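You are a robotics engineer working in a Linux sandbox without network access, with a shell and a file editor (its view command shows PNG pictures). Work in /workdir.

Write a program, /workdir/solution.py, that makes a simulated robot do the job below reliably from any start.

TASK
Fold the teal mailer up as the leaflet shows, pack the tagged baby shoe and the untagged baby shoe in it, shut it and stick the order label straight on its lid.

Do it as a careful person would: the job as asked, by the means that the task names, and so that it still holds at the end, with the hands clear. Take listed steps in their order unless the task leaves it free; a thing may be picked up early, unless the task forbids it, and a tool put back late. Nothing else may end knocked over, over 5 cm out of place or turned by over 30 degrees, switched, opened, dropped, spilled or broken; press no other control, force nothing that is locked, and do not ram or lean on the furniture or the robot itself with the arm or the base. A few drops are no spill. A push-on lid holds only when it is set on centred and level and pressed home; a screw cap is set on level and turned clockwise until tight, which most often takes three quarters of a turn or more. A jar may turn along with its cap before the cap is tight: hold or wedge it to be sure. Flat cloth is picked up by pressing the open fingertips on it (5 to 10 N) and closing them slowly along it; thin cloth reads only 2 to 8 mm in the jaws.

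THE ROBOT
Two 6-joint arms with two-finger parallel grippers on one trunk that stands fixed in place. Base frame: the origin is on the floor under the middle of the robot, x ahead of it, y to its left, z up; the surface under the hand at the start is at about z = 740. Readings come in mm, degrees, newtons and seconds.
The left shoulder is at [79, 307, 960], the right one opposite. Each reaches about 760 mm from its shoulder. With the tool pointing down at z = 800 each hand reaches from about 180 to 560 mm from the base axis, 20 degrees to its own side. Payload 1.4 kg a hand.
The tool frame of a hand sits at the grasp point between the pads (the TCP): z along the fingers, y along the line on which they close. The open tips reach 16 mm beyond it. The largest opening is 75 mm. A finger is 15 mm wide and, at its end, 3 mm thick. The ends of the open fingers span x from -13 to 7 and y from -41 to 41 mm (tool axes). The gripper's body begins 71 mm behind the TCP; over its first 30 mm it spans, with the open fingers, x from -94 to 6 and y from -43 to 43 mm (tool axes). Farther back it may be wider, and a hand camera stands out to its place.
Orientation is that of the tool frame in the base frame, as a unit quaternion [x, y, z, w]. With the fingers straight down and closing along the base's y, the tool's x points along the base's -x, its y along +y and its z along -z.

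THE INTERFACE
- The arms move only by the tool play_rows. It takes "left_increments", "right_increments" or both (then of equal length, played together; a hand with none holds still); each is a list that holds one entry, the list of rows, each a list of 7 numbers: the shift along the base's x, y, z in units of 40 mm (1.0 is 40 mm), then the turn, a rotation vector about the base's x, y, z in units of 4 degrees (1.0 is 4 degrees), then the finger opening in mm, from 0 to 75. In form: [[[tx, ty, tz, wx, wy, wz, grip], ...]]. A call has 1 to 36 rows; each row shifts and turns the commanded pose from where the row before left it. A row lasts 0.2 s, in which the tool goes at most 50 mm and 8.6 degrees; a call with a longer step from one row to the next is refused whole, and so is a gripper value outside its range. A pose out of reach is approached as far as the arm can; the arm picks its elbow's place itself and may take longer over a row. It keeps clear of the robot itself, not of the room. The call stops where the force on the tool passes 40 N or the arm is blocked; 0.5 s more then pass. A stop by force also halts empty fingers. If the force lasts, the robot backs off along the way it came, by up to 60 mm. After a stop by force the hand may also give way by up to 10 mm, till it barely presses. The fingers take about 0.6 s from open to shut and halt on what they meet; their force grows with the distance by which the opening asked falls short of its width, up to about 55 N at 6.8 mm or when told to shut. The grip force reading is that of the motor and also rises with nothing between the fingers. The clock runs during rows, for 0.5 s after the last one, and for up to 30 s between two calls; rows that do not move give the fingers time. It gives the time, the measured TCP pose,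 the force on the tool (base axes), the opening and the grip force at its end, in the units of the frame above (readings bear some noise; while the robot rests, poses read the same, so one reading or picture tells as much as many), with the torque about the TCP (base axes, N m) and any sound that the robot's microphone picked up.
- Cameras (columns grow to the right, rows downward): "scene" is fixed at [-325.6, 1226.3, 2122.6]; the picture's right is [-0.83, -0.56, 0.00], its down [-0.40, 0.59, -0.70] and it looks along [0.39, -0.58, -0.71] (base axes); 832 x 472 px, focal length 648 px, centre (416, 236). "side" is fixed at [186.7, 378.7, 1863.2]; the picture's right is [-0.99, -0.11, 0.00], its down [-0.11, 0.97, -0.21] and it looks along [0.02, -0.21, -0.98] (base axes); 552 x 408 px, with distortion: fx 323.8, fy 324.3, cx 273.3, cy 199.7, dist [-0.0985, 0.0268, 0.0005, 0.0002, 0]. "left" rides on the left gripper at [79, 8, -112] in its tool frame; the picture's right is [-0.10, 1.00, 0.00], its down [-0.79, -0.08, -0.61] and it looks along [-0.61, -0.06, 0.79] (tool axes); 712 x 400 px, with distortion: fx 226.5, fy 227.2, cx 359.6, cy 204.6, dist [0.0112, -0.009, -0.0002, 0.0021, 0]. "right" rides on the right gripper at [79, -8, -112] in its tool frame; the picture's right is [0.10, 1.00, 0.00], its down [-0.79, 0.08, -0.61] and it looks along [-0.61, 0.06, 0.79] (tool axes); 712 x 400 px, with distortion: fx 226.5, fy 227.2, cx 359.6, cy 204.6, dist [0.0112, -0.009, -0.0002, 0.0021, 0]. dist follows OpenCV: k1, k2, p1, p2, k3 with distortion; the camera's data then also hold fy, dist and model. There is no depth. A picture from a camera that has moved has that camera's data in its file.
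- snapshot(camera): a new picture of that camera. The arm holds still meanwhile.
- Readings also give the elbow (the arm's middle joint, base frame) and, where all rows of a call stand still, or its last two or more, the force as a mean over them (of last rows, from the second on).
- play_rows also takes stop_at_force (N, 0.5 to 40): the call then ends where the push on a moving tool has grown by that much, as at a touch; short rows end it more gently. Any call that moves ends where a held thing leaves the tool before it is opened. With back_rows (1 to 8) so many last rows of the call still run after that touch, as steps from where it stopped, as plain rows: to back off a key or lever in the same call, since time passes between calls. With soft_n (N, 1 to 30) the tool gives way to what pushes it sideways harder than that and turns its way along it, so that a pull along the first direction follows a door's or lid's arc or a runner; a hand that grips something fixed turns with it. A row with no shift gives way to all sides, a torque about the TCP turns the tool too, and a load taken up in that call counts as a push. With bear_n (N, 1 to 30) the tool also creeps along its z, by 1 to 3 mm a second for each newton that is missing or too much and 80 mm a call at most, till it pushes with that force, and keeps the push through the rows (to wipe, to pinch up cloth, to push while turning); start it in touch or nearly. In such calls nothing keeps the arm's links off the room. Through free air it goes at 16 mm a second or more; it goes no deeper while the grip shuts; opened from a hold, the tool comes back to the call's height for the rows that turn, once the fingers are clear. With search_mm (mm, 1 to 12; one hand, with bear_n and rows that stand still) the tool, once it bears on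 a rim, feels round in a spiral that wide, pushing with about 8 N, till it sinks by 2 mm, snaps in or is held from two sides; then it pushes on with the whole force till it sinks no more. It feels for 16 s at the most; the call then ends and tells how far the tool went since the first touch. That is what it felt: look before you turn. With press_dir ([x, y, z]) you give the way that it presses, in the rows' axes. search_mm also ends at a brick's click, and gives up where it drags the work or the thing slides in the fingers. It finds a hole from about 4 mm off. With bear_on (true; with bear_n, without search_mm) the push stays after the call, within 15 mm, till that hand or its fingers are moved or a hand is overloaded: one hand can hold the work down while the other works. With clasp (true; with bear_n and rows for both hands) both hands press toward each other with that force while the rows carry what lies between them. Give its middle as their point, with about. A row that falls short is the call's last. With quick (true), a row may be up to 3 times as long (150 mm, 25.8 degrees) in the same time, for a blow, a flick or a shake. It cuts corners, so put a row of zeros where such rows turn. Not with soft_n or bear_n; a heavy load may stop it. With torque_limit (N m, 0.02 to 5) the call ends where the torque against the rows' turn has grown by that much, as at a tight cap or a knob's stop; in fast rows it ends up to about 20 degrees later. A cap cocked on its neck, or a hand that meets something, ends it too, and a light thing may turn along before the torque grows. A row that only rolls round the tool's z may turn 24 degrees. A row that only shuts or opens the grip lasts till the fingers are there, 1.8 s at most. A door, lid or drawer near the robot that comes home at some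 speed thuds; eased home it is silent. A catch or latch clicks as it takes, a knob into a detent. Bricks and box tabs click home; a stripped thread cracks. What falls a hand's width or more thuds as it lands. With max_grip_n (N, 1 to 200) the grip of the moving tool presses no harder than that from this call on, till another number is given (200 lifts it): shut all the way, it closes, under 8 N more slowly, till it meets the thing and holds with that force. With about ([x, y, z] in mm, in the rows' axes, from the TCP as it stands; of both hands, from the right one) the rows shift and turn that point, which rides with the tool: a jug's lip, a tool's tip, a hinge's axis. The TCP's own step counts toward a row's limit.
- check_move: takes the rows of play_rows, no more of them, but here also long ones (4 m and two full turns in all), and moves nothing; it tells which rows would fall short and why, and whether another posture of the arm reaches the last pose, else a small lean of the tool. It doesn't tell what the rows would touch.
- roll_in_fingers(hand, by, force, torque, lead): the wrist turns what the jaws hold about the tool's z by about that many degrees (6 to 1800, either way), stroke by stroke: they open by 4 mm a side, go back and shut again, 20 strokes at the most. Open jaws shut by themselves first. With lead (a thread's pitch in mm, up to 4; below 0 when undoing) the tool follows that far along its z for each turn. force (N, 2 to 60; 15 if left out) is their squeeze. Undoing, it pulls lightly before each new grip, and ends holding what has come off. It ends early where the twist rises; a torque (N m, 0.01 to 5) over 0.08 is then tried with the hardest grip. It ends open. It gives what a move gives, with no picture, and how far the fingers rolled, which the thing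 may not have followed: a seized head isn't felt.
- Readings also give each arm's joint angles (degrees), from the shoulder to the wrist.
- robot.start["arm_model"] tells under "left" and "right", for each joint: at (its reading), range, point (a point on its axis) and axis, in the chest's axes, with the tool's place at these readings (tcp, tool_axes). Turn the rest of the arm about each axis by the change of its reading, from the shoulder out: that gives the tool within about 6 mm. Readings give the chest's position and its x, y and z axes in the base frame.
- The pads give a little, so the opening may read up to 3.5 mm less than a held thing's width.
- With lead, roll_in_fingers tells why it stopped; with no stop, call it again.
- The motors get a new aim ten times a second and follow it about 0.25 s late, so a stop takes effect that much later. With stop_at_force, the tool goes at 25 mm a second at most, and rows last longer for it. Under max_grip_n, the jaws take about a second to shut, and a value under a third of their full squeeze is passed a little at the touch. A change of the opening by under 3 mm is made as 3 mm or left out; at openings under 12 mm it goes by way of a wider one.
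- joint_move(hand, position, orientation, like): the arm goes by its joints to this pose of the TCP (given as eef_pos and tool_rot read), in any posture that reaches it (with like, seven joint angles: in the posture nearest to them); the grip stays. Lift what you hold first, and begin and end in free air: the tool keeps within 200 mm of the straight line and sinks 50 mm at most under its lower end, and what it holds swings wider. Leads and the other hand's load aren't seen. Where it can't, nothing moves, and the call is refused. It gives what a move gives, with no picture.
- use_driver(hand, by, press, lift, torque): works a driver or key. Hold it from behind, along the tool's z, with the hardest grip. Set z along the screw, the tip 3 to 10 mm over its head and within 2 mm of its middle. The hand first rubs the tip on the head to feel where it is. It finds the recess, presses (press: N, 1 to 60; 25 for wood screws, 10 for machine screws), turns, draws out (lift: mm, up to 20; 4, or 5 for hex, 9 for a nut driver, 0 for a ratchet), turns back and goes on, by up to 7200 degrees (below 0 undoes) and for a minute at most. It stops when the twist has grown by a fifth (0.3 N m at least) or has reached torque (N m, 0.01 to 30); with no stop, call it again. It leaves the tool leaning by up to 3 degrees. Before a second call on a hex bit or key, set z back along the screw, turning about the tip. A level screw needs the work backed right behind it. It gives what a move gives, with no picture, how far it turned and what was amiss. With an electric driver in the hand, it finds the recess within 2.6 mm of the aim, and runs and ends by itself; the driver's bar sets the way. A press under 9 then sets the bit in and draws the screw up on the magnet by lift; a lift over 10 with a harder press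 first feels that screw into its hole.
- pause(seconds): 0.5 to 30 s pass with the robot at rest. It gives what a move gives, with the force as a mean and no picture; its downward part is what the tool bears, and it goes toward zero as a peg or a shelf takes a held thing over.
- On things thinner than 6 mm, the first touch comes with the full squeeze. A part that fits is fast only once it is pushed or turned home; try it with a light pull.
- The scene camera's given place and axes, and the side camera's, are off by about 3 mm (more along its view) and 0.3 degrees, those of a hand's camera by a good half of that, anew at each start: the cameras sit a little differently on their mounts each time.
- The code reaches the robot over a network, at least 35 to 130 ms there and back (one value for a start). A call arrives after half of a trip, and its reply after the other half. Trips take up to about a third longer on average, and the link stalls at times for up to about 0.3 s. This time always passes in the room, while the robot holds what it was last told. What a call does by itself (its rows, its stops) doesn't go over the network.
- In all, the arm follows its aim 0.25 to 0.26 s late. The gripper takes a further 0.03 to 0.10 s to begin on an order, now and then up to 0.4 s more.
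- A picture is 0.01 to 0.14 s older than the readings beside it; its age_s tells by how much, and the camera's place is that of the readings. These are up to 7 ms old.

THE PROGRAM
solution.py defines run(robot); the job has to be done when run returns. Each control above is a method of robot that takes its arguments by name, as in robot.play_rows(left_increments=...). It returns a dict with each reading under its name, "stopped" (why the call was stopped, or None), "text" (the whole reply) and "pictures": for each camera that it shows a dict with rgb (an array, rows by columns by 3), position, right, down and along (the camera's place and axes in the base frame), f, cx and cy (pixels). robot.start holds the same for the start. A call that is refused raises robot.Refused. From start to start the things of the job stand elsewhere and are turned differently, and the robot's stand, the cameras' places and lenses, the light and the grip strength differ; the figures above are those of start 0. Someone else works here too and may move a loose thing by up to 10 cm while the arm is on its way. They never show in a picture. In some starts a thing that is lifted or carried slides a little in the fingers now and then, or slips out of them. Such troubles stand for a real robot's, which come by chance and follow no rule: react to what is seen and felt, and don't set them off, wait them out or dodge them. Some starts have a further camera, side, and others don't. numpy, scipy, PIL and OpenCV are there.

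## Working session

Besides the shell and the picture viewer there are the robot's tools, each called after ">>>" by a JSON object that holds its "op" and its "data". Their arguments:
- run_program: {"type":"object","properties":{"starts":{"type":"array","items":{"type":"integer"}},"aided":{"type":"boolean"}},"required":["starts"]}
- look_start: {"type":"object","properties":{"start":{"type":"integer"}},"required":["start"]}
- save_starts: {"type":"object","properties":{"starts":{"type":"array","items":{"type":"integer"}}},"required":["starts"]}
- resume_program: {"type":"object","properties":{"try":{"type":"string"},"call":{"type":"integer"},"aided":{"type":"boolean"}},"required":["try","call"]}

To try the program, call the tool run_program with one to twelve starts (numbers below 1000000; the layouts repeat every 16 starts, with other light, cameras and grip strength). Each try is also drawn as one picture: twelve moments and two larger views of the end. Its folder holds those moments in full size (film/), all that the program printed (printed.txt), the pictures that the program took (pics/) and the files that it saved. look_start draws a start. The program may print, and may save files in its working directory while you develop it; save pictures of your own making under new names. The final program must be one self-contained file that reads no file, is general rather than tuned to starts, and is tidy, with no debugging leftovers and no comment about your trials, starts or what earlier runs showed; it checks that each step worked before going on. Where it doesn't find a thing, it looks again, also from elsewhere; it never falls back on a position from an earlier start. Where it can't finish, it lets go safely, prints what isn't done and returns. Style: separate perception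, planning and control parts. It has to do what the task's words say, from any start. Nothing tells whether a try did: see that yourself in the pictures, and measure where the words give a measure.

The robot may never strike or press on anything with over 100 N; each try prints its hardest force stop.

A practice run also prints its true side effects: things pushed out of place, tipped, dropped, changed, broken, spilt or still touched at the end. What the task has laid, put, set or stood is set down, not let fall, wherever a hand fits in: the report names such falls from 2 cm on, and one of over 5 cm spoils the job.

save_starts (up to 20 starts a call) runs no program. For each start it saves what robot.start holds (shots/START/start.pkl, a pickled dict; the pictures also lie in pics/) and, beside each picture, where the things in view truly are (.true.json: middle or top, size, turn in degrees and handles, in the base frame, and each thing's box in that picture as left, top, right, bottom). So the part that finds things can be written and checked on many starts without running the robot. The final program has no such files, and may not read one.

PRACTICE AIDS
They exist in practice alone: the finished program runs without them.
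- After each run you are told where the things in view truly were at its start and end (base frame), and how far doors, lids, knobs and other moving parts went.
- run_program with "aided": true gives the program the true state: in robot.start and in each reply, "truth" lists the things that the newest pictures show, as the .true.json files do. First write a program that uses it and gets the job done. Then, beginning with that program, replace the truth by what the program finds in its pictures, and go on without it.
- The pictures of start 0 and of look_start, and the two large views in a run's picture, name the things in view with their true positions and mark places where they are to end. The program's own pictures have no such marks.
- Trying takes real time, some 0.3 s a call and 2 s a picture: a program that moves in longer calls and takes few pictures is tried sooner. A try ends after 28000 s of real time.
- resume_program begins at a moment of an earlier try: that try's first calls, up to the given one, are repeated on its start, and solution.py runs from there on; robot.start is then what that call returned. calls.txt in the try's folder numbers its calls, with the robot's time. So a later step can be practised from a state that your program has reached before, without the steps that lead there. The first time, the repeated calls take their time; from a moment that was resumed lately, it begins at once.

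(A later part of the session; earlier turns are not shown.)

```bash
cd /workdir && cat src/b_mailer.py; sed -n '1,140p' src/d_recipes.py
```

```text
# =============================================================================
# The things
# =============================================================================

# The mailer's frame lies at the middle of its base, x to its right, y toward the lid.
CARD = 1.7
WALL_Y, WALL_H = 62.0, 58.1
SIDE_X, TOP_X, INNER_X, INNER_END = 85.9, 143.9, 148.6, 205.5
EAR_X, EAR_END = 83.3, 140.8
LID_Y, TUCK_Y, TUCK_END = 120.1, 241.8, 294.8
WING_X, WING_END = 77.4, 127.5

_FRONT = [(0, -108.8), (4.5, -109.7), (8.2, -112.2), (10.6, -115.8), (11.5, -120.1), (EAR_X, -120.1)]
_EAR = [(EAR_X, 118.9), (117, 116.4), (EAR_END, 103.1), (EAR_END, 64.0)]
_INNER = [(INNER_X, -59.7), (INNER_END, -56.9), (INNER_END, 56.9), (INNER_X, 59.7)]
_WING = [(80, 121.5), (95.6, 129.5), (107.6, 141.3), (118.9, 158.1), (WING_END, 175.3), (WING_END, 220),
         (WING_X, 237.8)]
_TUCK = [(73.4, TUCK_Y), (73.4, 273), (71, 283), (64.4, 290.9), (53, TUCK_END), (0, TUCK_END)]


def mirrored(half):
    """A symmetric outline from its right half, counter-clockwise."""
    half = np.array(half, float)
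    return np.vstack([half, (half * (-1, 1))[::-1][half[::-1, 0] > 0]])


BLANK_OUTLINE = mirrored(_FRONT + [(x, -y) for x, y in _EAR] + [(TOP_X, -WALL_Y)] + _INNER + [(TOP_X, WALL_Y)]
                         + _EAR[::-1] + _WING + _TUCK)


def _panels():
    """Name -> (parent, a point on the crease, the way the flat panel runs from it, corners)."""
    panels = {
        "base": (None, (0, 0), (0, 0), mirrored([(SIDE_X, -WALL_Y), (SIDE_X, WALL_Y)])),
        "front": ("base", (0, -WALL_Y), (0, -1), mirrored(_FRONT + [(EAR_X, -WALL_Y)])),
        "back": ("base", (0, WALL_Y), (0, 1), mirrored([(EAR_X, WALL_Y), (EAR_X, LID_Y)])),
        "lid": ("back", (0, LID_Y), (0, 1), mirrored([(WING_X, LID_Y), (WING_X, TUCK_Y)])),
        "tuck": ("lid", (0, TUCK_Y), (0, 1), mirrored(_TUCK))}
    ear = np.array(_EAR + [(EAR_X, 64.0)])
    halves = {
        "front ear": ("front", EAR_X, (ear * (1, -1))),
        "back ear": ("back", EAR_X, ear[::-1]),
        "outer": ("base", SIDE_X, [(SIDE_X, -WALL_Y), (TOP_X, -WALL_Y), (TOP_X, WALL_Y), (SIDE_X, WALL_Y)]),
        "top": ("outer", TOP_X, [(TOP_X, -60.0), (INNER_X, -59.7), (INNER_X, 59.7), (TOP_X, 60.0)]),
        "inner": ("top", INNER_X, _INNER),
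        "wing": ("lid", WING_X, [(WING_X, 121.5)] + _WING)}
    for hand in HANDS:
        sign = -SIDE[hand]
        for name, (parent, x, corners) in halves.items():
            parent = parent if parent in panels else f"{hand} {parent}"
            panels[f"{hand} {name}"] = (parent, (sign * x, 0), (sign, 0), (np.array(corners) * (sign, 1))[::sign])
    return panels


PANELS = _panels()
PANEL_CORNERS = [raised(panel[3], CARD / 2) for panel in PANELS.values()]


class Mailer:
    """Where the mailer lies and how far each of its creases is folded."""

    def __init__(self, frame, folds=None):
        self.frame = frame
        self.folds = dict.fromkeys(PANELS, 0.0) | (folds or {})

    def with_folds(self, folds):
        return Mailer(self.frame, self.folds | folds)

    def frames(self):
        """For each panel the pose that takes its place in the flat blank to the room."""
        frames = {None: self.frame}
        for name, (parent, crease, run, _) in PANELS.items():
            frames[name] = frames[parent] @ turn((run[1], -run[0], 0), self.folds[name], (*crease, CARD / 2))
        return np.array([frames[name] for name in PANELS])

    def polygons(self):
        return [apply(frame, corners) for frame, corners in zip(self.frames(), PANEL_CORNERS)]

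    def boxes(self):
        return [(frame, corners.min(0) - Z, corners.max(0) + Z) for frame, corners in zip(self.frames(), PANEL_CORNERS)]

    def moved_to(self, frame):
        return Mailer(frame, self.folds)


SHOE_LENGTH, SHOE_WIDTH, SHOE_HEIGHT = 111.0, 41.0, 41.0

# The label's frame lies at its middle, y along its long side, away from the end that overhangs the feeder.
LABEL_WIDTH, LABEL_LENGTH, LABEL_ON_LID = 60.0, 85.0, (19.0, 0.0)
FEEDER_HEIGHT = 75.0
FEEDER_TOP = rectangle(-60, 60, -18, 100)
LEAFLET_LEAN = 25.0


def shoe_box(frame):
    half = np.array([SHOE_LENGTH, SHOE_WIDTH]) / 2
    return frame, (*-half, 0), (*half, SHOE_HEIGHT)


class Room:
    """What stands on the table, and where the table ends; until that is seen, anything may stand anywhere."""

    def __init__(self, outline=None, leaflet_foot=640.0, label=None, shoes=()):
        self.outline, self.leaflet_foot, self.label, self.shoes = outline, leaflet_foot, label, list(shoes)

    def support(self, point):
        """How far a point lies inside the table's edge."""
        return cv2.pointPolygonTest(self.outline, (float(point[0]), float(point[1])), True)

    def fixtures(self):
        leaflet = (shift(self.leaflet_foot, 0, TABLE_Z) @ turn(Y, LEAFLET_LEAN), (0, -900, -50), (300, 900, 380))
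        if self.label is None:
            return [leaflet, (shift(z=TABLE_Z), (0, -2000, 0), (2000, 2000, FEEDER_HEIGHT + 20))]
        return [leaflet, (self.label, (*FEEDER_TOP[0], -FEEDER_HEIGHT), (*FEEDER_TOP[2], 0)),
                (self.label, (-LABEL_WIDTH / 2, -LABEL_LENGTH / 2, -2), (LABEL_WIDTH / 2, 0, 3))]

    def shoe_boxes(self, without=None):
        return [shoe_box(frame) for frame in self.shoes if frame is not without]


# =============================================================================
# Planning: the moves of each step, in the mailer's frame
# =============================================================================

class Way:
    """A waypoint: tool pose, finger opening, and the force (N) that a point of the tool is to exert."""

    def __init__(self, tool, opening, push=(0, 0, 0), point=TIP):
        self.tool, self.opening = tool, opening
        self.push, self.point = np.asarray(push, float), np.asarray(point, float)

    def on(self, frame):
        return Way(frame @ self.tool, self.opening, frame[:3, :3] @ self.push, self.point)

    def lifted(self, height):
        return Way(shift(z=height) @ self.tool, self.opening)

    def opened(self, opening):
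        return Way(self.tool, opening, self.push, self.point)


def attitude(inward=0.0, ahead=0.0, yaw=0.0):
    """Tool rotation on a bench: fingers down and closing along x, turned by yaw, then pointed inward and ahead."""
    return spin((ahead, inward, 0)) @ spin(Z * yaw) @ facing(-Z, -Y)


class Bench:
    """A hand's own axes at the mailer: x toward its side, y away from the robot; the left hand's are mirrored."""

    def __init__(self, hand, lid_side=None):
        self.hand = hand
        self.axes = spin(Z * -90 * SIDE.get(lid_side, 0)) @ np.diag([-SIDE[hand], 1, 1])
        self.mirror = np.array([1, -SIDE[hand], 1])

    def way(self, rotation, point, target, opening, push=(0, 0, 0)):
        """The waypoint that puts a point of the tool on a target."""
        point = self.mirror * point
        return Way(place(self.axes @ rotation * self.mirror, point, self.axes @ target), opening,
                   self.axes @ push, point)

    def locate(self, tool, point):
        return apply(tool, self.mirror * point) @ self.axes


def ray(angle, run=X):
    """Direction of a panel that is folded up by this angle."""
    return run * cosd(angle) + Z * sind(angle)


def crease_moment(angle, stiffness):
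    """Moment (N mm) that folds a fresh crease so far."""
    return stiffness * min(angle, 0.45 * angle + 5.5)


def by(hand, ways):
    """Ways paired with their hand. Each move lists its telling ways so, for choosing where to make it."""
    return [(hand, way) for way in ways]


class Press:
    """Closed fingers that bear straight down on a spot."""

    def __init__(self, bench, rotation, spot, force, height=CARD):
        self.hand, self.spot = bench.hand, bench.axes @ (*spot, height)
        touch = bench.way(rotation, TIP, (*spot, height), 0)
        self.hover = touch.lifted(45)
        self.landing = [touch.lifted(3)] + [Way(touch.tool, 0, -f * Z) for f in (1, 3, 6, force)]

    def braced(self, push):
        """The press, leaning against a push of the other hand."""
        return Way(self.landing[-1].tool, 0, self.landing[-1].push - push)

    def ways(self):
        return by(self.hand, self.landing[-1:])


class Flap:
    """A flat panel that the closed fingers prise up by its edge, so far that it stays a little raised."""

    TOP, MOST_LEAN, ENOUGH = 38.0, 32.0, 8.0

    def __init__(self, name, bench, holder, hinge, run, length, stiffness, rotation=attitude()):
        self.name, self.bench, self.hand, self.holder = name, bench, bench.hand, holder
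        self.hinge, self.run = np.array([*hinge, 0.0]), np.array([*run, 0.0])
        self.length, self.stiffness, self.rotation = length, stiffness, rotation
        self.doubtful, self.prised = {name: (-3, 105)}, {name: 14}
        self.edge = bench.axes @ (self.hinge + length * self.run)
        self.inward = bench.axes @ -self.run
        self.grip = 3.0 + max(stiffness, 1.7)
        self.hover = self.prise(length + 12, 0).lifted(60)

    def slope(self, mailer):
        return mailer.folds[self.name]

    def hinge_at(self, slope):
        return self.hinge

    def finger(self, outward, above=0.0):
        """A point at the lower corner of the fingers' ends, so far outward from between the jaws."""
        corner = np.clip(-20 * self.rotation[2, 0], -5, 5)
        return np.array([corner, np.sign(self.rotation[:, 1] @ self.run) * outward, TIP[2] - above])

    def way(self, finger, opening, lean, radius, angle, radial, across):
        """A finger at a radius and angle about the crease, pushing toward the crease and across the card."""
        push = across * ray(angle + 90, self.run) - radial * ray(angle, self.run)
        return self.bench.way(spin(np.cross(Z, self.run) * lean) @ self.rotation, finger,
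                              self.hinge_at(angle) + radius * ray(angle, self.run), opening, push)

    def prise(self, radius, angle, radial=0.0, across=0.0):
        """The fingers lean over the card as it rises, which keeps its edge on their flank."""
        lean = np.clip(4 + 0.82 * angle, 4, self.MOST_LEAN)
        return self.way(self.finger(-3), 0, -lean, radius, angle, radial, across)

    def radius(self, tool):
        return np.hypot(*np.array([self.run, Z]) @ (self.bench.locate(tool, self.finger(-3)) - self.hinge))

    def landing(self, overhangs, attempt=0):
        """Down beside the edge: on the table, or just below the card where that overhangs the table."""
        if overhangs:
            return [self.prise(self.length + 7, -5)]
        return [self.prise(self.length + 7, 0, across=-force) for force in (1, 2.5, 5 + attempt)]

    def catching(self, overhangs, attempt):
        """Each new attempt bears a little harder on the table."""
        if overhangs:
            return [self.prise(self.length, -5, self.grip)]
        return [self.prise(self.length, 0, self.grip + 3 + attempt, -5 - attempt),
                self.prise(self.length, 0, self.grip, -1 - attempt)]

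    def lifting(self, radius):
        ways = [self.prise(radius, angle, self.grip, crease_moment(angle, self.stiffness) / self.length)
                for angle in np.linspace(0, self.TOP, 7)]
        return ways + ways[-1:]

    def leaving(self, radius):
        return [self.prise(radius + 2, self.TOP), self.prise(radius + 16, self.TOP - 8), self.hover]

    def ways(self):
```

```bash
cd /workdir && sed -n '/^class Lid/,$p' src/d_recipes.py; for s in 16 17; do echo == $s; sed -n '/STEP 23/,$p' runs/083_start$s/log.txt | cut -c1-250; done
```

```text
class Lid:
    """One hand's closed fingers bring the lid over; the other steadies the box, then guides the tuck flap in."""

    RESULT = {"lid": 90, "tuck": 90, "left wing": 90, "right wing": 90}

    def __init__(self, hand):
        self.hand, self.helper = hand, OTHER[hand]

    @staticmethod
    def on_lid(ajar, along, above, x):
        return (x, WALL_Y, 59) + along * ray(ajar, -Y) + above * ray(ajar + 90, -Y)

    def pinch(self, height=47.0, opening=0.0, force=0.0, x=40.0, y=-WALL_Y):
        return Bench(self.helper).way(attitude(60, 0, 90), TIP, (x, y, height), opening, (0, force / 4, -force))

    def unpinching(self):
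        return [self.pinch(70, 14, x=62), self.pinch(72, 0, x=65, y=-100)]

    def push(self, ajar, slant=None, share=1.0, off=0.0, aside=0.0):
        """The fingers on the lid when it is so far ajar; they push at a slant from straight down."""
        slant = ajar if slant is None else slant
        along, x = np.interp(ajar, (60, 100), (68, 76)), np.interp(ajar, (100, 150), (15, 35))
        force = share * 3 * (8 + 0.45 * max(0, 147 - ajar)) / along / cosd(ajar - slant)
        above = 1.5 + off + max(0, -cosd(ajar)) * (0.6 * (WING_X - x) + 3)
        rotation = attitude(np.interp(ajar, (50, 88), (45, 68)), np.interp(ajar, (110, 150), (0, 12)))
        return Bench(self.hand).way(rotation, (5, 0, 16), self.on_lid(ajar, along, above, x + aside), 0,
                                    -force * ray(slant + 90, -Y))

    def raising(self, start):
        stages = ((140,), (125,), (110,), (92, 75), (86, 60), (78, 45), (72, 36))
        return [self.push(start)] + [self.push(*stage) for stage in stages if stage[0] < start]

    def lowering(self):
        return [self.push(58, 22), self.push(48, 14)]

    def guide(self, ajar, fold, radius, force=0.0, off=0.0):
        """The helper's fingers on the outside of the tuck flap."""
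        outward = ray(ajar - fold + 90, -Y)
        target = self.on_lid(ajar, TUCK_Y - LID_Y, 0, -5) + radius * ray(ajar - fold, -Y) + (4 + off) * outward
        return Bench(self.helper).way(attitude(45, 10, 90), TIP, target, 0, -force * outward)

    def tucking(self):
        """The ways of both hands."""
        guides = ((46, 91, 36), (44, 102, 36, 0.9), (42, 112, 36, 1.6), (34, 112, 36, 1.6), (26, 112, 36, 1.6),
                  (18, 108, 27, 1.6), (18, 100, 22, 0, 30))
        pushes = ((48, 14), (44, 25), (42, 35), (34, 30), (26, 26), (15, 18, 1.4), (12, 0, 1.4))
        return {self.helper: [self.guide(*stage) for stage in guides],
                self.hand: [self.push(*stage) for stage in pushes]}

    def closing(self):
        return [self.push(6, 0, 1.5), self.push(0, 0, 1.5), self.push(0, 0, 3)]

    def ways(self):
        return (by(self.hand, [self.push(154, share=0, off=14, aside=100), *self.raising(154)[::2], self.push(0)])
                + by(self.helper, [self.pinch(), self.unpinching()[-1], self.guide(46, 91, 36, off=25)]))


class LabelGrip:
    """A pinch on the label's free end; its ways lie in the label's frame."""

    PITCH, DEPTH, HANG = 35.0, 34.0, 41.0
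    FREE = LABEL_LENGTH / 2 + DEPTH

    def __init__(self, hand, skew, camera_side):
        self.hand, self.helper, self.skew, self.camera_side = hand, OTHER[hand], skew, camera_side

    def way(self, y, z, opening, pitch=PITCH, by_lower_finger=False):
        rotation = spin(ray(90 - pitch, Y) * self.skew) @ facing(ray(-pitch, Y), X * self.camera_side)
        lower = -np.sign(rotation[:, 1] @ (Y + Z)) * opening / 2 * by_lower_finger
        return Way(place(rotation, TIP + lower * Y, (0, y, z)), opening)

    def hover(self):
        return self.way(-70, 8, 24)

    def pinch(self):
        return self.way(-self.DEPTH, 2, 24)

    def peeling(self):
        return [self.way(-28, 24, 0), self.way(-15, 55, 0), self.way(-15, 75, 0)]

    def label_in_tool(self):
        """Frame of the label as it hangs from the fingers."""
        return invert(self.way(0, 0, 0).tool) @ turn(X, -self.HANG) @ shift(y=self.DEPTH)

    def load(self):
        """Spheres that cover the label, in the tool's frame."""
        return np.c_[apply(self.label_in_tool(), raised(rectangle(-22, 22, 0, 35))), np.full(4, 8.0)]

    def laying(self):
        """The label's far end meets the lid first and stays put while the rest is let down."""
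        return [self.way(LABEL_LENGTH / 2 - self.FREE * cosd(angle), self.FREE * sind(angle), 0)
                for angle in (self.HANG, 33, 25, 16, 9)]

    def unsticking(self):
        """The jaws open and tip up, which peels the glue off the lower finger."""
        y = 2 - self.DEPTH
        return ([self.way(y, 10, 0)] + [self.way(y, 8, 16, by_lower_finger=True)] * 2
                + [self.way(y + 2, 4, 16, 55, True), self.way(y + 2, 4, 10, 70, True)])

    def withdrawing(self):
        y = 2 - self.DEPTH
        return [self.way(y - 30, 4, 10, 70, True), self.way(y - 30, 50, 10, 60)]

    def press(self, x, y, force):
        """The helper bears on a spot of the label's place on the lid; its way lies in the mailer's frame."""
        spot = (-SIDE[self.helper] * (LABEL_ON_LID[0] + x), LABEL_ON_LID[1] + y)
        return Press(Bench(self.helper), attitude(55, -20, 60), spot, force, BOX_HEIGHT)

    def steadying(self):
        return self.press(SIDE[self.hand] * (LABEL_WIDTH / 2 + 22), -6, 6)

    def ways(self):
        return (by(self.hand, [way.on(LABEL_PLACE) for way in self.laying()[::4] + self.withdrawing()])
                + by(self.helper, [self.press(20, 35, 0).hover, self.press(20, -35, 0).hover, self.steadying().hover]))
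== 16
STEP 23 call 369 t=752 cpu=50 choose a place for shutting
  stances (370,30,2)=1 (460,55,-90)=1 (335,90,-85)=7 (420,90,-90)=0 (415,80,-87)=2 (395,15,-90)=0 left ('right', 8, 1)
STEP 24 call 369 t=752 cpu=51 set the box ready
STEP 25 call 369 t=752 cpu=51 shut the lid
  look 371 l (412,90,-89) mv 3/1 err(0,1,1) tilt 0 lid=-59 [n172 ov0.93]  1.0s
  pinch the front wall 1.4
  look 378 r (412,90,-89) mv 0/0 err(2,4,0) tilt 0  [n12 ov0.91] FAILED the mailer does not look as it should 0.9s
>> Trouble trying to shut the lid: the mailer does not look as it should.
  look 384 l (408,90,-89) mv 4/0 err(1,-1,0) tilt 0 lid=-58 [n173 ov0.94]  0.9s
  pinch the front wall 1.4
  look 390 r (408,90,-89) mv 0/0 err(0,3,0) tilt 0  [n8 ov0.92] FAILED the mailer does not look as it should 0.9s
>> Trouble trying to shut the lid: the mailer does not look as it should.
  look 396 l (404,91,-90) mv 4/0 err(-1,-1,-0) tilt 0 lid=-57 Lo=95/90 [n171 ov0.94]  0.9s
  pinch the front wall 1.4
  look 402 r (404,91,-90) mv 0/0 err(-1,4,1) tilt 0 Lo=95/90 [n11 ov0.91] FAILED the mailer does not look as it should 0.8s
>> Trouble trying to shut the lid: the mailer does not look as it should.
GAVE UP
TRUE tagged b(7,-30,179)z23 untagged(4,22,-179)z23 order la(296,-133,-7)z75 Lfe=90 Lbe=90 F=90 Li=92 Lw=84 Lt=88 Lo=90 B=89 Rfe=90 lid=-62 T=87 Rw=84 Rbe=90 Ro=90 Rt=89 Ri=91
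END call 407 t=832 cpu=58
== 17
STEP 23 call 366 t=781 cpu=54 choose a place for shutting
  stances (420,0,5)=5 (380,10,-90)=0 (440,45,-70)=12 left ('left', 0, -1)
STEP 24 call 366 t=781 cpu=56 set the box ready
  look 368 l (375,16,-88) mv 4/0 err(0,-0,0) tilt 0 F=92/90 [n296 ov0.93]  0.5s
  pinch the front wall 1.1
  look 374 l (437,41,-70) mv 5/1 err(1,-1,0) tilt 0  [n354 ov0.93]  0.5s
STEP 25 call 374 t=792 cpu=57 shut the lid
  look 376 r (435,44,-70) mv 3/0 err(-2,-1,-0) tilt 0 lid=-59 [n261 ov0.93]  0.9s
  pinch the front wall 1.4
  look 384 l (429,40,-71) mv 7/0 err(-1,-5,1) tilt 0  [n31 ov0.89]  0.5s
  look 388 r (405,26,-59) mv 28/12 err(2,-0,0) tilt 0 B=84/91 lid=36/25 [n217 ov0.95]  0.7s
  look 393 lr (361,-19,-33) mv 63/26 err(1,-0,0) tilt 0 lid=4/1 [n288 ov0.89]  2.5s
>> Trouble trying to shut the lid: the lid does not go down.
  look 400 l (360,-22,-33) mv 3/0 err(1,-3,0) tilt 0 F=93/91 [n229 ov0.91]  0.4s
  pinch the front wall 1.1
  look 406 l (437,43,-69) mv 4/0 err(-0,-1,1) tilt 0  [n251 ov0.90]  0.4s
  look 408 r (436,43,-70) mv 1/0 err(-1,-2,1) tilt 0 lid=5 [n176 ov0.94]  0.6s
  pinch the front wall 1.4
  look 417 l (434,46,-70) mv 3/0 err(-4,-1,0) tilt 0  [n111 ov0.90]  0.4s
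  look 421 r (409,28,-55) mv 31/15 err(2,-1,0) tilt 0 lid=27/22 [n188 ov0.95]  0.7s
  look 426 lr (368,-21,-31) mv 64/24 err(-1,-1,1) tilt 0 lid=1/-2 Rw=92/84 [n268 ov0.88]  2.5s
>> Trouble trying to shut the lid: the lid does not go down.
  look 433 l (368,-24,-31) mv 3/0 err(1,-3,1) tilt 0 F=93/90 [n248 ov0.90]  0.4s
  pinch the front wall 1.1
  look 440 l (437,42,-70) mv 4/0 err(0,-2,1) tilt 0  [n253 ov0.89]  0.4s
  look 442 r (439,46,-69) mv 4/1 err(-3,0,2) tilt 0 lid=4 Rw=91/84 [n163 ov0.94]  0.6s
  pinch the front wall 1.4
  look 451 l (439,48,-69) mv 2/0 err(-4,-1,0) tilt 0 Rw=91/84 [n133 ov0.91]  0.3s
  look 455 r (417,34,-56) mv 26/14 err(1,-0,1) tilt 0 lid=29/26 [n192 ov0.96]  0.8s
  look 460 lr (376,-15,-29) mv 64/27 err(-1,-2,-1) tilt 0 lid=3/-1 Rw=91/84 [n229 ov0.91]  2.7s
>> Trouble trying to shut the lid: the lid does not go down.
GAVE UP
TRUE tagged b(9,22,-180)z23 untagged(8,-25,2)z23 order la(252,-139,-35)z75 lid=-2 T=90 B=91 Lw=85 Rw=84 Lbe=90 Rbe=90 Lo=90 Ro=90 Lt=88 Rt=88 Ri=91 Rfe=90 F=90 Lfe=90 Li=92
END call 466 t=997 cpu=76
```

```bash
cd /workdir && grep -n "shut_lid" runs/083_start17/trace.txt | head -24 | cut -c1-260; grep -n "def _shut" -A75 dev.py | cut -c1-220
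```

```text
247:375 t798 shut_lid:2577/approach:2192/travel:2166 R goal[ 40. -62.  85.] d[ 1.6  2.8 -1.1] f[ 0. -3.  0.] w30.4
248:377 t800 shut_lid:2578/settle:2105 R goal[ 43. -62.  85.] d[ 1.7  2.3 -1.8] f[ 1.  1. -1.] w30.4
249:378 t800 shut_lid:2578/settle:2105 R goal[ 43. -62.  85.] d[ 1.7 -1.7 -0.7] f[ 1.  2. -0.] w30.4
250:379 t801 shut_lid:2578/settle:2105 R goal[ 43. -62.  85.] d[ 1.2 -0.1  1. ] f[-1. -4.  2.] w30.4
251:380 t803 shut_lid:2579 R goal[ 40. -62.  47.] d[ 1.7 -1.4 -0.6] f[ 0.  1. -0.] w30.4
252:381 t804 shut_lid:2580/pinch:2383/grip:2091 R goal[ 40. -62.  47.] d[ 1.9 -2.  -1.9] f[ 1. -1.  1.] w1.4
253:382 t805 shut_lid:2581 R goal[ 40. -62.  47.] d[ 2.2 -1.5 -2.6] f[-1. -2.  5.] w1.4
254:383 t811 shut_lid:2583/approach:2192/travel:2166 L goal[-136.  153.   58.] d[-2.1  0.3 -0. ] f[-1. -1. -0.] w0.0 | R(idle) goal[ 40. -62.  47.] d[ 1.5 -1.5 -2.6] f[-1. -1.  5.] w1.4
255:385 t816 shut_lid:2584 L goal[-15.  47. 126.] d[-2.5  5.  -1.7] f[-0.  3.  0.] w0.0 | R(idle) goal[ 38. -55.  47.] d[ 1.8 -1.3 -2.6] f[ 2. -3.  6.] w1.4
256:386 t819 shut_lid:2585 L(idle) goal[-15.  47. 126.] d[-3.   0.4 -3.5] f[-1.  1. -1.] w0.0 | R goal[  65. -100.   72.] d[ 0.2  0.1 -0.4] f[ 0.  1. -1.] w0.0
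257:387 t821 shut_lid:2586 L goal[-15.  23. 111.] d[ -8.3  -5.  -12.3] f[ 1.  2. -1.] w0.0
258:389 t823 shut_lid:2589 L(idle) goal[ -9.  53. 111.] d[ -9.   -3.2 -12.3] f[-1. -0. -0.] w0.0 | R goal[ -5. -69. 142.] d[ 2.3  1.6 -0.2] f[-0.  0. -0.] w0.0
259:390 t829 shut_lid:2590 L goal[-15.   1.  75.] d[-18.4  -3.4 -22.1] f[1. 1. 2.] w0.0 | R goal[ -5. -91.  80.] d[ 2.9  2.7 -1.3] f[ 0.  2. -0.] w0.0
260:391 t831 shut_lid:2591 L goal[-15.  -1.  61.] d[-39.1 -11.3 -42.5] f[0. 1. 1.] w0.0
261:392 t834 shut_lid:2594 L goal[-15.  -1. 121.] d[-1.6  2.1 -1.3] f[ 1. -0. -1.] w0.0
266:399 t856 shut_lid:2576/take_stance:2345/carry:2372/approach:2192/travel:2166 L goal[-20. -61.  85.] d[-1.8  0.   0.3] f[-0.  0.  2.] w35.6
267:401 t858 shut_lid:2576/take_stance:2345/carry:2373 L goal[-20. -61.  25.] d[-1.5  1.3  0.3] f[ 2. -1.  0.] w35.6
268:402 t859 shut_lid:2576/take_stance:2345/carry:2374/pinch:2383/grip:2091 L goal[-20. -61.  25.] d[-2.5  1.6 -1. ] f[0. 1. 4.] w1.1
269:403 t862 shut_lid:2576/take_stance:2345/carry:2375 L goal[-21.  62.  25.] d[-1.4 -0.5  0.1] f[-1.  1. -0.] w1.1
270:404 t863 shut_lid:2576/take_stance:2345/carry:2378/grip:2091 L goal[-20. -61.  25.] d[ 0.5 -0.   2.6] f[-0. -2.  0.] w36.2
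271:405 t864 shut_lid:2576/take_stance:2345/carry:2379 L goal[-20. -61.  95.] d[ 0.2 -0.5  0.7] f[-0. -0. -1.] w36.2
272:407 t870 shut_lid:2577/approach:2192/travel:2166 R goal[ 40. -62.  85.] d[ 2.1  1.8 -1.9] f[ 0. -2.  1.] w30.2
273:409 t872 shut_lid:2578/settle:2105 R goal[ 41. -61.  85.] d[ 1.4 -2.3 -4.1] f[-0. -0. -0.] w30.2
274:410 t872 shut_lid:2578/settle:2105 R goal[ 41. -61.  85.] d[0.6 2.4 2.7] f[-0. -0.  0.] w30.2
330:def _shut(r,h,g,al0=154):
331-    tp=np.array([0,0,16.])
332-    def FW(z,w,f=0,x=48,y=-62): return r.w(g,att(55,0,90),tp,[x,y,z],[0,f/4,-f],w=w)
333-    r.trav(g,FW(78,30),top=130);r.settle(g,within=2);r.go(g,FW(46,30),speed=60);r.go(g,FW(46,0),FW(46,0),FW(46,0),FW(46,0,4));r.say('w',r[g].width)
334-    s=80
335-    def P(al,d=0,x=62,lean=None,k=1):
336-        M=k*3*(8+.82*max(0,(90-al+65-8)/1.82));n=np.array([0,-sind(al),-cosd(al)]);f=n if lean is None else np.array([0,-sind(lean),-cosd(lean)])
337-        off=np.interp(al,[0,60,90,154],[1,5,6,16])
338-        return r.w(h,att(55,np.interp(al,[60,150],[0,20])),tp,lidpt(al,s,-off-d,x),M/s/(f@n)*f,w=0)
339-    r.trav(h,P(al0,14,135,k=0),top=130);r.go(h,P(al0,14,k=0),speed=100);r.look(h,'scene')
340-    r.go(h,*[P(a) for a in(al0,140,125,110)],P(95,lean=80),speed=70);r.look(g,'scene');r.go(h,P(80,lean=55),P(70,lean=40),P(60,lean=25),speed=70);r.look(g,'scene');r.ck('lid60')
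341-    r.go(g,FW(46,0),FW(46,20),FW(46,20),FW(78,20,x=62),FW(80,0,x=60,y=-100),FW(72,0,x=30,y=-95),speed=100);r.look(g,'scene')
342-    r.go(h,P(48,lean=15),P(38,lean=10),P(31,lean=5),speed=50);r.look(g,'scene')
343-    r.go(g,r.w(g,att(55,0,90),tp,[30,-60,76],[0,.6,0]),speed=30);r.look(g,'scene')
344-    r.go(h,P(22,lean=5),P(14,lean=0),speed=30);r.look(g,'scene')
345-    r.go(g,FW(80,0,x=40,y=-100),speed=80);r.go(h,P(6,lean=0),P(0,lean=0),P(0,lean=0,k=3),speed=30);r.look(g,'scene');r.ck('pressed')
346-    r.go(h,P(0,lean=0,k=0),P(0,10,k=0),speed=30);r.look(g,'scene');r.go(h,P(0,40,130,k=0),speed=60);r.look(g,'scene')
347-Dev.shut=_shut
348-def _trav(r,h,way,top=210,speed=260):
349-    way=way if isinstance(way,Way) else Way(way);a=r[h]
350-    def lifted(T):
351-        up=max(0,740+top-apply(T,[0,0,16])[2]);d=unit((arm_root(h)-T[:3,3])*(1,1,0))
352-        for k in(0,.3,.6,1):
353-            U_=shift(*(up*(Z+k*d)))@T
354-            if joint_margin(a.model.joints(U_))>8: break
355-        return U_
356-    A,B_=lifted(a.goal),lifted(way.tool);qa,qb=a.model.joints(A),a.model.joints(B_);n=int(np.abs(qa-qb).max()/8)+1
357-    mid=[a.model.tool((q,gravity_torque(h,q),0.)) for q in np.linspace(qa,qb,n+1)]
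358-    r.go(h,Way(a.goal),*[Way(T,way.opening if i else None) for i,T in enumerate(mid)],way,speed=speed)
359-Dev.trav=_trav
360-def _shoe(r,name,yb,h='left'):
361-    tp=np.array([0,0,16.])
362-    for attempt in range(3):
363-        t=r.T[name];c=np.array(t['centre']);best=None
364-        for sg in(0,180):
365-            for tilt in range(0,41,5):
366-                R=spin(Z*(t['yaw']+sg))@spin(Y*-tilt)@DOWN;T=place(R,tp,[c[0],c[1],760]);P=r.w(h,att(tilt,0,90),tp,[0,yb,22])
367-                m=min(joint_margin(r[h].model.joints(a)) for a in(T,shift(0,0,90)@T,P.tool));cost=-min(m,15)+.2*abs(tilt-10)
368-                if best is None or cost<best[0]: best=cost,T,tilt,m
369-        _,T,tilt,m=best;r.say('shoe',name,c,tilt,m)
370-        r.trav(h,Way(shift(0,0,70)@T,70),top=(210,110)[attempt>0]);r.settle(h,within=2);r.look(h,'scene')
371-        if np.linalg.norm(np.array(r.T[name]['centre'])-c)>4: continue
372-        r.go(h,T,speed=100);r.look(h);r.say(r.T.get(name,{}).get('centre'));r.grip(h,0,max_grip_n=15);r.say('w',r.grip(h,0),r[h].reading[h+'_finger_force']);r.go(h,shift(0,0,70)@T,speed=120);w=r[h].width;r.say(w);r.l
373-        if w>20 or not r.ang: break
374-    P=lambda z,w=None:r.w(h,att(tilt,0,90),tp,[0,yb,z],w=w)
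375-    r.trav(h,P(95),top=200,speed=200);r.settle(h,within=1.5);r.look(h);r.go(h,P(30),P(21),speed=70);r.say(r.now(h,tp));r.go(h,P(21,w+7),P(21,w+7),P(21,w+7),P(110),speed=90,max_grip_n=200);r.look(h,'scene')
376-    r.say({k:(v['centre'],v['yaw'],v['tilt']) for k,v in r.T.items() if 'shoe' in k})
377-Dev.shoe=_shoe
378-Dev.W=property(lambda s:s.B)
379:def _shut(r,h,g,al0=154,yaw=-72):
380-    tp=np.array([0,0,16.])
381-    def FW(z,w,f=0,x=48,y=-62,fy=None): return r.w(g,att(55,0,90),tp,[x,y,z],[0,f/4 if fy is None else fy,-f],w=w)
382-    r.trav(g,FW(78,30),top=130);r.settle(g,within=2);r.go(g,FW(46,30),speed=60);r.go(g,FW(46,0),FW(46,0),FW(46,0));r.say('w',r[g].width)
383-    r.B=planar(r.B[0,3]+55,r.B[1,3],yaw);r.go(g,FW(46,0),FW(46,0,4),speed=40);r.look('scene');r.resync()
384-    s=80
385-    def P(al,d=0,x=62,lean=None,k=1):
386-        M=k*3*(8+.82*max(0,(90-al+65-8)/1.82));n=np.array([0,-sind(al),-cosd(al)]);f=n if lean is None else np.array([0,-sind(lean),-cosd(lean)])
387-        off=np.interp(al,[0,60,90,154],[1,5,6,16])
388-        return r.w(h,att(55,np.interp(al,[60,150],[0,20])),tp,lidpt(al,s,-off-d,x),M/s/(f@n)*f,w=0)
389-    r.P=None
390-    r.trav(h,P(al0,14,135,k=0),top=170);r.go(h,P(al0,14,k=0),speed=100)
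391-    r.go(h,*[P(a) for a in(al0,140,125,110)],P(95,lean=80),P(80,lean=50),P(70,lean=32),P(58,lean=18),speed=70);r.look(g,'scene');r.ck('lid60')
392-    r.go(g,FW(46,0),FW(46,16),FW(46,16),FW(72,16,x=62),speed=100);r.look('scene');r.go(h,P(48,lean=10),speed=50);r.go(g,FW(76,0,x=60,y=-100),FW(70,0,x=25,y=-92),speed=100)
393-    r.go(h,P(38,lean=5),P(32,lean=0),speed=50);r.look(g,'scene');r.resync()
394-    r.go(g,FW(70,0,x=25,y=-48,fy=1.2),speed=30);r.say(r.now(g,tp));r.look(g,'scene')
395-    r.go(h,P(24,lean=0,k=1.3),P(16,lean=0,k=1.8),speed=30);r.say(r.now(h,tp));r.look(g,'scene')
396-    r.go(g,FW(74,0,x=30,y=-100),speed=80);r.look(g);r.go(h,P(6,lean=0,k=1.5),P(0,lean=0,k=1.5),P(0,lean=0,k=4),speed=30);r.say(r.now(h,tp));r.look(g,'scene');r.ck('pressed')
397-    r.go(h,P(0,lean=0,k=0),P(0,12,k=0),speed=30);r.say(r.now(h,tp));r.look(g,'scene');r.go(h,P(0,lean=0,k=2),speed=30);r.look('scene');r.resync()
398-Dev.shut=_shut
399-def LG(psi,dl,cam):
400-    n=np.array([0,sind(dl),cosd(dl)]);R=facing([0,cosd(dl),-sind(dl)],X*cam)
401-    return spin(n*psi)@R
402-def _label(r,psi=8,cam=-1):
403-    h,g='right','left';tp=np.array([0,0,16.]);Lb=shift(542,-427,815)@turn(Z,-55)
404-    def T(y,z,w=None,dl=35,F=None,x=0): return Way((Lb if F is None else F)@place(LG(psi,dl,cam),tp,[x,y,z]),w)
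405-    def see(*c): r.look(*c);r.say({k:(v['centre'],v['yaw'],v['tilt'],v['size'],v['foot_top_z']) for k,v in r.T.items() if 'label' in k})
406-    r.trav(h,T(-65,5,24),top=170);r.settle(h,within=1);r.go(h,T(-28,0),speed=50);r.settle(h,within=1);see(h)
407-    r.go(h,T(-28,0,0),T(-28,0,0),T(-28,0,0),T(-28,0,0),max_grip_n=200);r.say('w',r[h].width);see(h,'scene');r.ck('pinched')
408-    r.go(h,T(-23,22),speed=40);r.say(r[h].force);see(h);r.go(h,T(-15,48),T(-15,75),speed=40);r.say(r[h].force,r[h].width);see(h,'scene')
409-    F=r.B@shift(19,0,61)
410-    r.trav(h,T(-28,70,F=F),top=170,speed=200);r.settle(h,within=1);see(h,g,'scene');r.ck('held')
411-    r.go(h,T(-22,40,F=F),speed=40);see(g);r.go(h,T(-24,25,F=F),speed=30);see(g);r.go(h,T(-27,9,F=F),speed=30);see(h,g);r.ck('laid')
412-    def P(x,y,z,f=0): return r.w(g,att(45),tp,[-19-x,y,61+z],[0,0,-f],w=0)
413-    r.go(g,P(-39,-6,3),P(-30,10,8),P(0,22,8),P(0,22,0,1),P(0,22,0,6),speed=50);see(h,g)
414-    r.go(h,T(-27,9,14,F=F),T(-27,9,14,F=F),T(-27,9,14,F=F));see(h,g);r.go(h,T(-45,8,F=F),speed=20);r.say(r[h].force);see(h,g);r.go(h,T(-70,15,F=F),T(-70,60,F=F),speed=40);see(h,g,'scene')
415-Dev.label=_label
416:def _shut(r,h,g,al0=154,yaw=-72):
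417-    tp=np.array([0,0,16.])
418-    def FW(z,w,f=0,x=40,y=-62,fy=None,t=60): return r.w(g,att(t,0,90),tp,[x,y,z],[0,f/4 if fy is None else fy,-f],w=w)
419-    r.trav(g,FW(78,30),top=130);r.settle(g,within=2);r.go(g,FW(47,30),speed=60);r.go(g,FW(47,0),FW(47,0),FW(47,0));r.say('w',r[g].width)
420-    r.B=planar(r.B[0,3]+55,r.B[1,3],yaw);r.go(g,FW(47,0),FW(47,0,4),speed=40);r.look('scene');r.resync()
421-    def P(al,d=0,lean=None,k=1,out=0):
422-        M=k*3*(8+.82*max(0,(90-al+65-8)/1.82));n=np.array([0,-sind(al),-cosd(al)]);f=n if lean is None else np.array([0,-sind(lean),-cosd(lean)])
423-        R=att(np.interp(al,[50,88],[45,68]),np.interp(al,[110,150],[0,12]));s=np.interp(al,[60,100],[68,76]);x=np.interp(al,[100,150],[20,35])
424-        return r.w(h,R,[5,0,16],lidpt(al,s,-1.5-d-max(0,-cosd(al))*((77-x)*.6+3),x+out),M/s/(f@n)*f,w=0)
425-    r.trav(h,P(al0,14,k=0,out=100),top=170);r.go(h,P(al0,14,k=0),speed=100);r.look('scene')
426-    r.go(h,*[P(a) for a in(al0,140,125,110)],P(92,lean=75),speed=70);r.look("scene");r.go(h,P(86,lean=60),P(78,lean=45),P(72,lean=36),speed=70);r.look(g,'scene');r.ck('lid60')
427-    r.go(g,FW(47,0),FW(47,14),FW(47,14),FW(70,14,x=62),FW(72,0,x=65,y=-100),speed=100);r.look('scene');r.go(h,P(58,lean=22),P(48,lean=12),P(40,lean=6),P(33,lean=0),speed=50)
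428-    r.look(g,'scene');r.resync();r.go(g,FW(70,0,x=20,y=-92,t=55),speed=100)
429-    r.go(g,FW(70,0,x=20,y=-48,fy=1.2,t=55),speed=30);r.say(r.now(g,tp));r.look(g,'scene')
430-    r.go(h,P(24,lean=0,k=1.3),P(16,lean=0,k=1.8),speed=30);r.say(r.now(h,tp));r.look(g,'scene')
431-    r.go(g,FW(74,0,x=30,y=-100,t=55),speed=80);r.look(g);r.go(h,P(6,lean=0,k=1.5),P(0,lean=0,k=1.5),P(0,lean=0,k=3),speed=30);r.say(r.now(h,tp));r.look(g,'scene');r.ck('pressed')
432-    r.go(h,P(0,lean=0,k=0),P(0,12,k=0),speed=30);r.say(r.now(h,tp));r.look(g,'scene');r.go(h,P(0,lean=0,k=2),speed=30);r.look('scene');r.resync()
433-Dev.shut=_shut
434:def _shut(r,h,g,al0=154,yaw=-72):
435-    tp=np.array([0,0,16.])
436-    def FW(z,w,f=0,x=40,y=-62,fy=None,t=60): return r.w(g,att(t,0,90),tp,[x,y,z],[0,f/4 if fy is None else fy,-f],w=w)
437-    r.trav(g,FW(78,30),top=130);r.settle(g,within=2);r.go(g,FW(47,30),speed=60);r.go(g,FW(47,0),FW(47,0),FW(47,0));r.say('w',r[g].width)
438-    r.B=planar(r.B[0,3]+55,r.B[1,3],yaw);r.go(g,FW(47,0),FW(47,0,4),speed=40);r.look('scene');r.resync()
439-    def P(al,d=0,lean=None,k=1,out=0):
440-        M=k*3*(8+.82*max(0,(90-al+65-8)/1.82));n=np.array([0,-sind(al),-cosd(al)]);f=n if lean is None else np.array([0,-sind(lean),-cosd(lean)])
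441-        R=att(np.interp(al,[50,88],[45,68]),np.interp(al,[110,150],[0,12]));s=np.interp(al,[60,100],[68,76]);x=np.interp(al,[100,150],[15,35])
442-        return r.w(h,R,[5,0,16],lidpt(al,s,-1.5-d-max(0,-cosd(al))*((77-x)*.6+3),x+out),M/s/(f@n)*f,w=0)
443-    def TK(al,T,q,f=0,d=0):
444-        a=T-al;u=np.array([0,-cosd(a),-sind(a)]);n=np.array([0,sind(a),-cosd(a)]);p=lidpt(al,121.7,0,-5)+q*u-(4+d)*n
445-        return r.w(g,att(45,10,90),tp,p,f*n,w=0)
446-    r.trav(h,P(al0,14,k=0,out=100),top=170);r.go(h,P(al0,14,k=0),speed=100)
447-    r.go(h,*[P(a) for a in(al0,140,125,110)],P(92,lean=75),P(86,lean=60),P(78,lean=45),P(72,lean=36),speed=70)
448-    r.go(g,FW(47,0),FW(47,14),FW(47,14),FW(70,14,x=62),FW(72,0,x=65,y=-100),speed=100);r.go(h,P(58,lean=22),P(48,lean=14),speed=50)
449-    r.look(g,'scene');r.resync();r.ck('lid48');r.go(g,TK(46,91,36,d=25),speed=100)
450-    r.move({g:[TK(46,91,36),TK(44,102,36,.9),TK(42,112,36,1.6)],h:[P(48,lean=14),P(44,lean=25),P(42,lean=35)]},speed=30);r.say(r.now(g,tp),r.now(h,tp));r.look(g,'scene')
451-    r.move({g:[TK(34,112,36,1.6),TK(26,112,36,1.6)],h:[P(34,lean=30),P(26,lean=26)]},speed=30);r.say(r.now(g,tp),r.now(h,tp));r.look(g,'scene')
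452-    r.move({g:[TK(18,108,27,1.6)],h:[P(15,lean=18,k=1.4)]},speed=30);r.say(r.now(g,tp),r.now(h,tp));r.look(g,'scene')
453-    r.move({g:[TK(18,100,22,d=30)],h:[P(12,lean=0,k=1.4)]},speed=50);r.look(g);r.go(h,P(6,lean=0,k=1.5),P(0,lean=0,k=1.5),P(0,lean=0,k=3),speed=30);r.say(r.now(h,tp));r.look(g,'scene');r.ck('pressed')
454-    r.go(h,P(0,lean=0,k=0),P(0,15,k=0),speed=30);r.say(r.now(h,tp));r.look(g,'scene');r.go(h,P(0,lean=0,k=2),speed=30);r.look('scene');r.resync()
455-Dev.shut=_shut
456-def _label(r,psi=8,cam=-1,depth=34):
457-    h,g='right','left';tp=np.array([0,0,16.]);Lb=shift(542,-427,815)@turn(Z,-55);L=42.5+depth
458-    def T(y,z,w=None,dl=35,F=None,x=0,low=0,f=(0,0,0)):
459-        R=LG(psi,dl,cam);F=Lb if F is None else F
460-        return Way(F@place(R,tp-[0,np.sign(R[:,1]@[0,1,1])*low/2,0],[x,y,z]),w,F[:3,:3]@np.array(f,float))
461-    def see(*c):
462-        r.look(*c);v=r.T.get('order label')
463-        if v: r.say(apply(invert(r.B),v['centre']),v['yaw']-heading(r.B),v['tilt'],v['foot_top_z'],'F',r.B[:3,:3].T@r[h].force)
464-    r.trav(h,T(-70,8,24),top=170);r.settle(h,within=1);r.go(h,T(-depth,2),speed=50);r.settle(h,within=1);see(h)
465-    r.go(h,T(-depth,2,0),T(-depth,2,0),T(-depth,2,0),T(-depth,2,0),max_grip_n=200);r.say('w',r[h].width);see(h)
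466-    r.go(h,T(-28,24),T(-15,55),T(-15,75),speed=50)
467-    F=r.B@shift(19,0,61)
468-    def P(x,y,z,f=0): return r.w(g,att(45),tp,[-19-x,y,61+z],[0,0,-f],w=0)
469-    r.trav(h,T(42.5-L*cosd(41),L*sind(41)+15,F=F),top=170,speed=200);r.settle(h,within=1);see(h,g,'scene');r.ck('held')
470-    r.go(h,*[T(42.5-L*cosd(a),L*sind(a),F=F) for a in(41,33,25,16,9)],speed=30);see(h,g);r.ck('laid')
471-    r.go(g,P(-34,-6,3),P(-30,10,8),P(0,15,8),P(0,15,0,1),P(0,15,0,12),speed=50);see(h,g)
472-    y=-depth+2
473-    r.go(h,T(y,10,F=F),T(y,8,16,F=F,low=16),T(y,8,16,F=F,low=16),T(y+2,4,16,55,F=F,low=16),T(y+2,4,10,70,F=F,low=10),speed=40);see(h,g)
474-    for d in(5,12,20,30): r.go(h,T(y-d,4,10,70,F=F,low=10),speed=20);r.say(d,r.now(h,tp));see(g)
475-    r.go(h,T(y-30,50,10,60,F=F),speed=40);see(h,g,'scene');r.ck('free')
476-    r.go(g,P(0,15,0,5),P(0,38,0,5),P(0,38,5),P(0,10,5),P(0,10,0,5),P(0,-38,0,5),P(0,-38,0),P(-20,-20,40),speed=40);see(h,g,'scene')
477-Dev.label=_label
```

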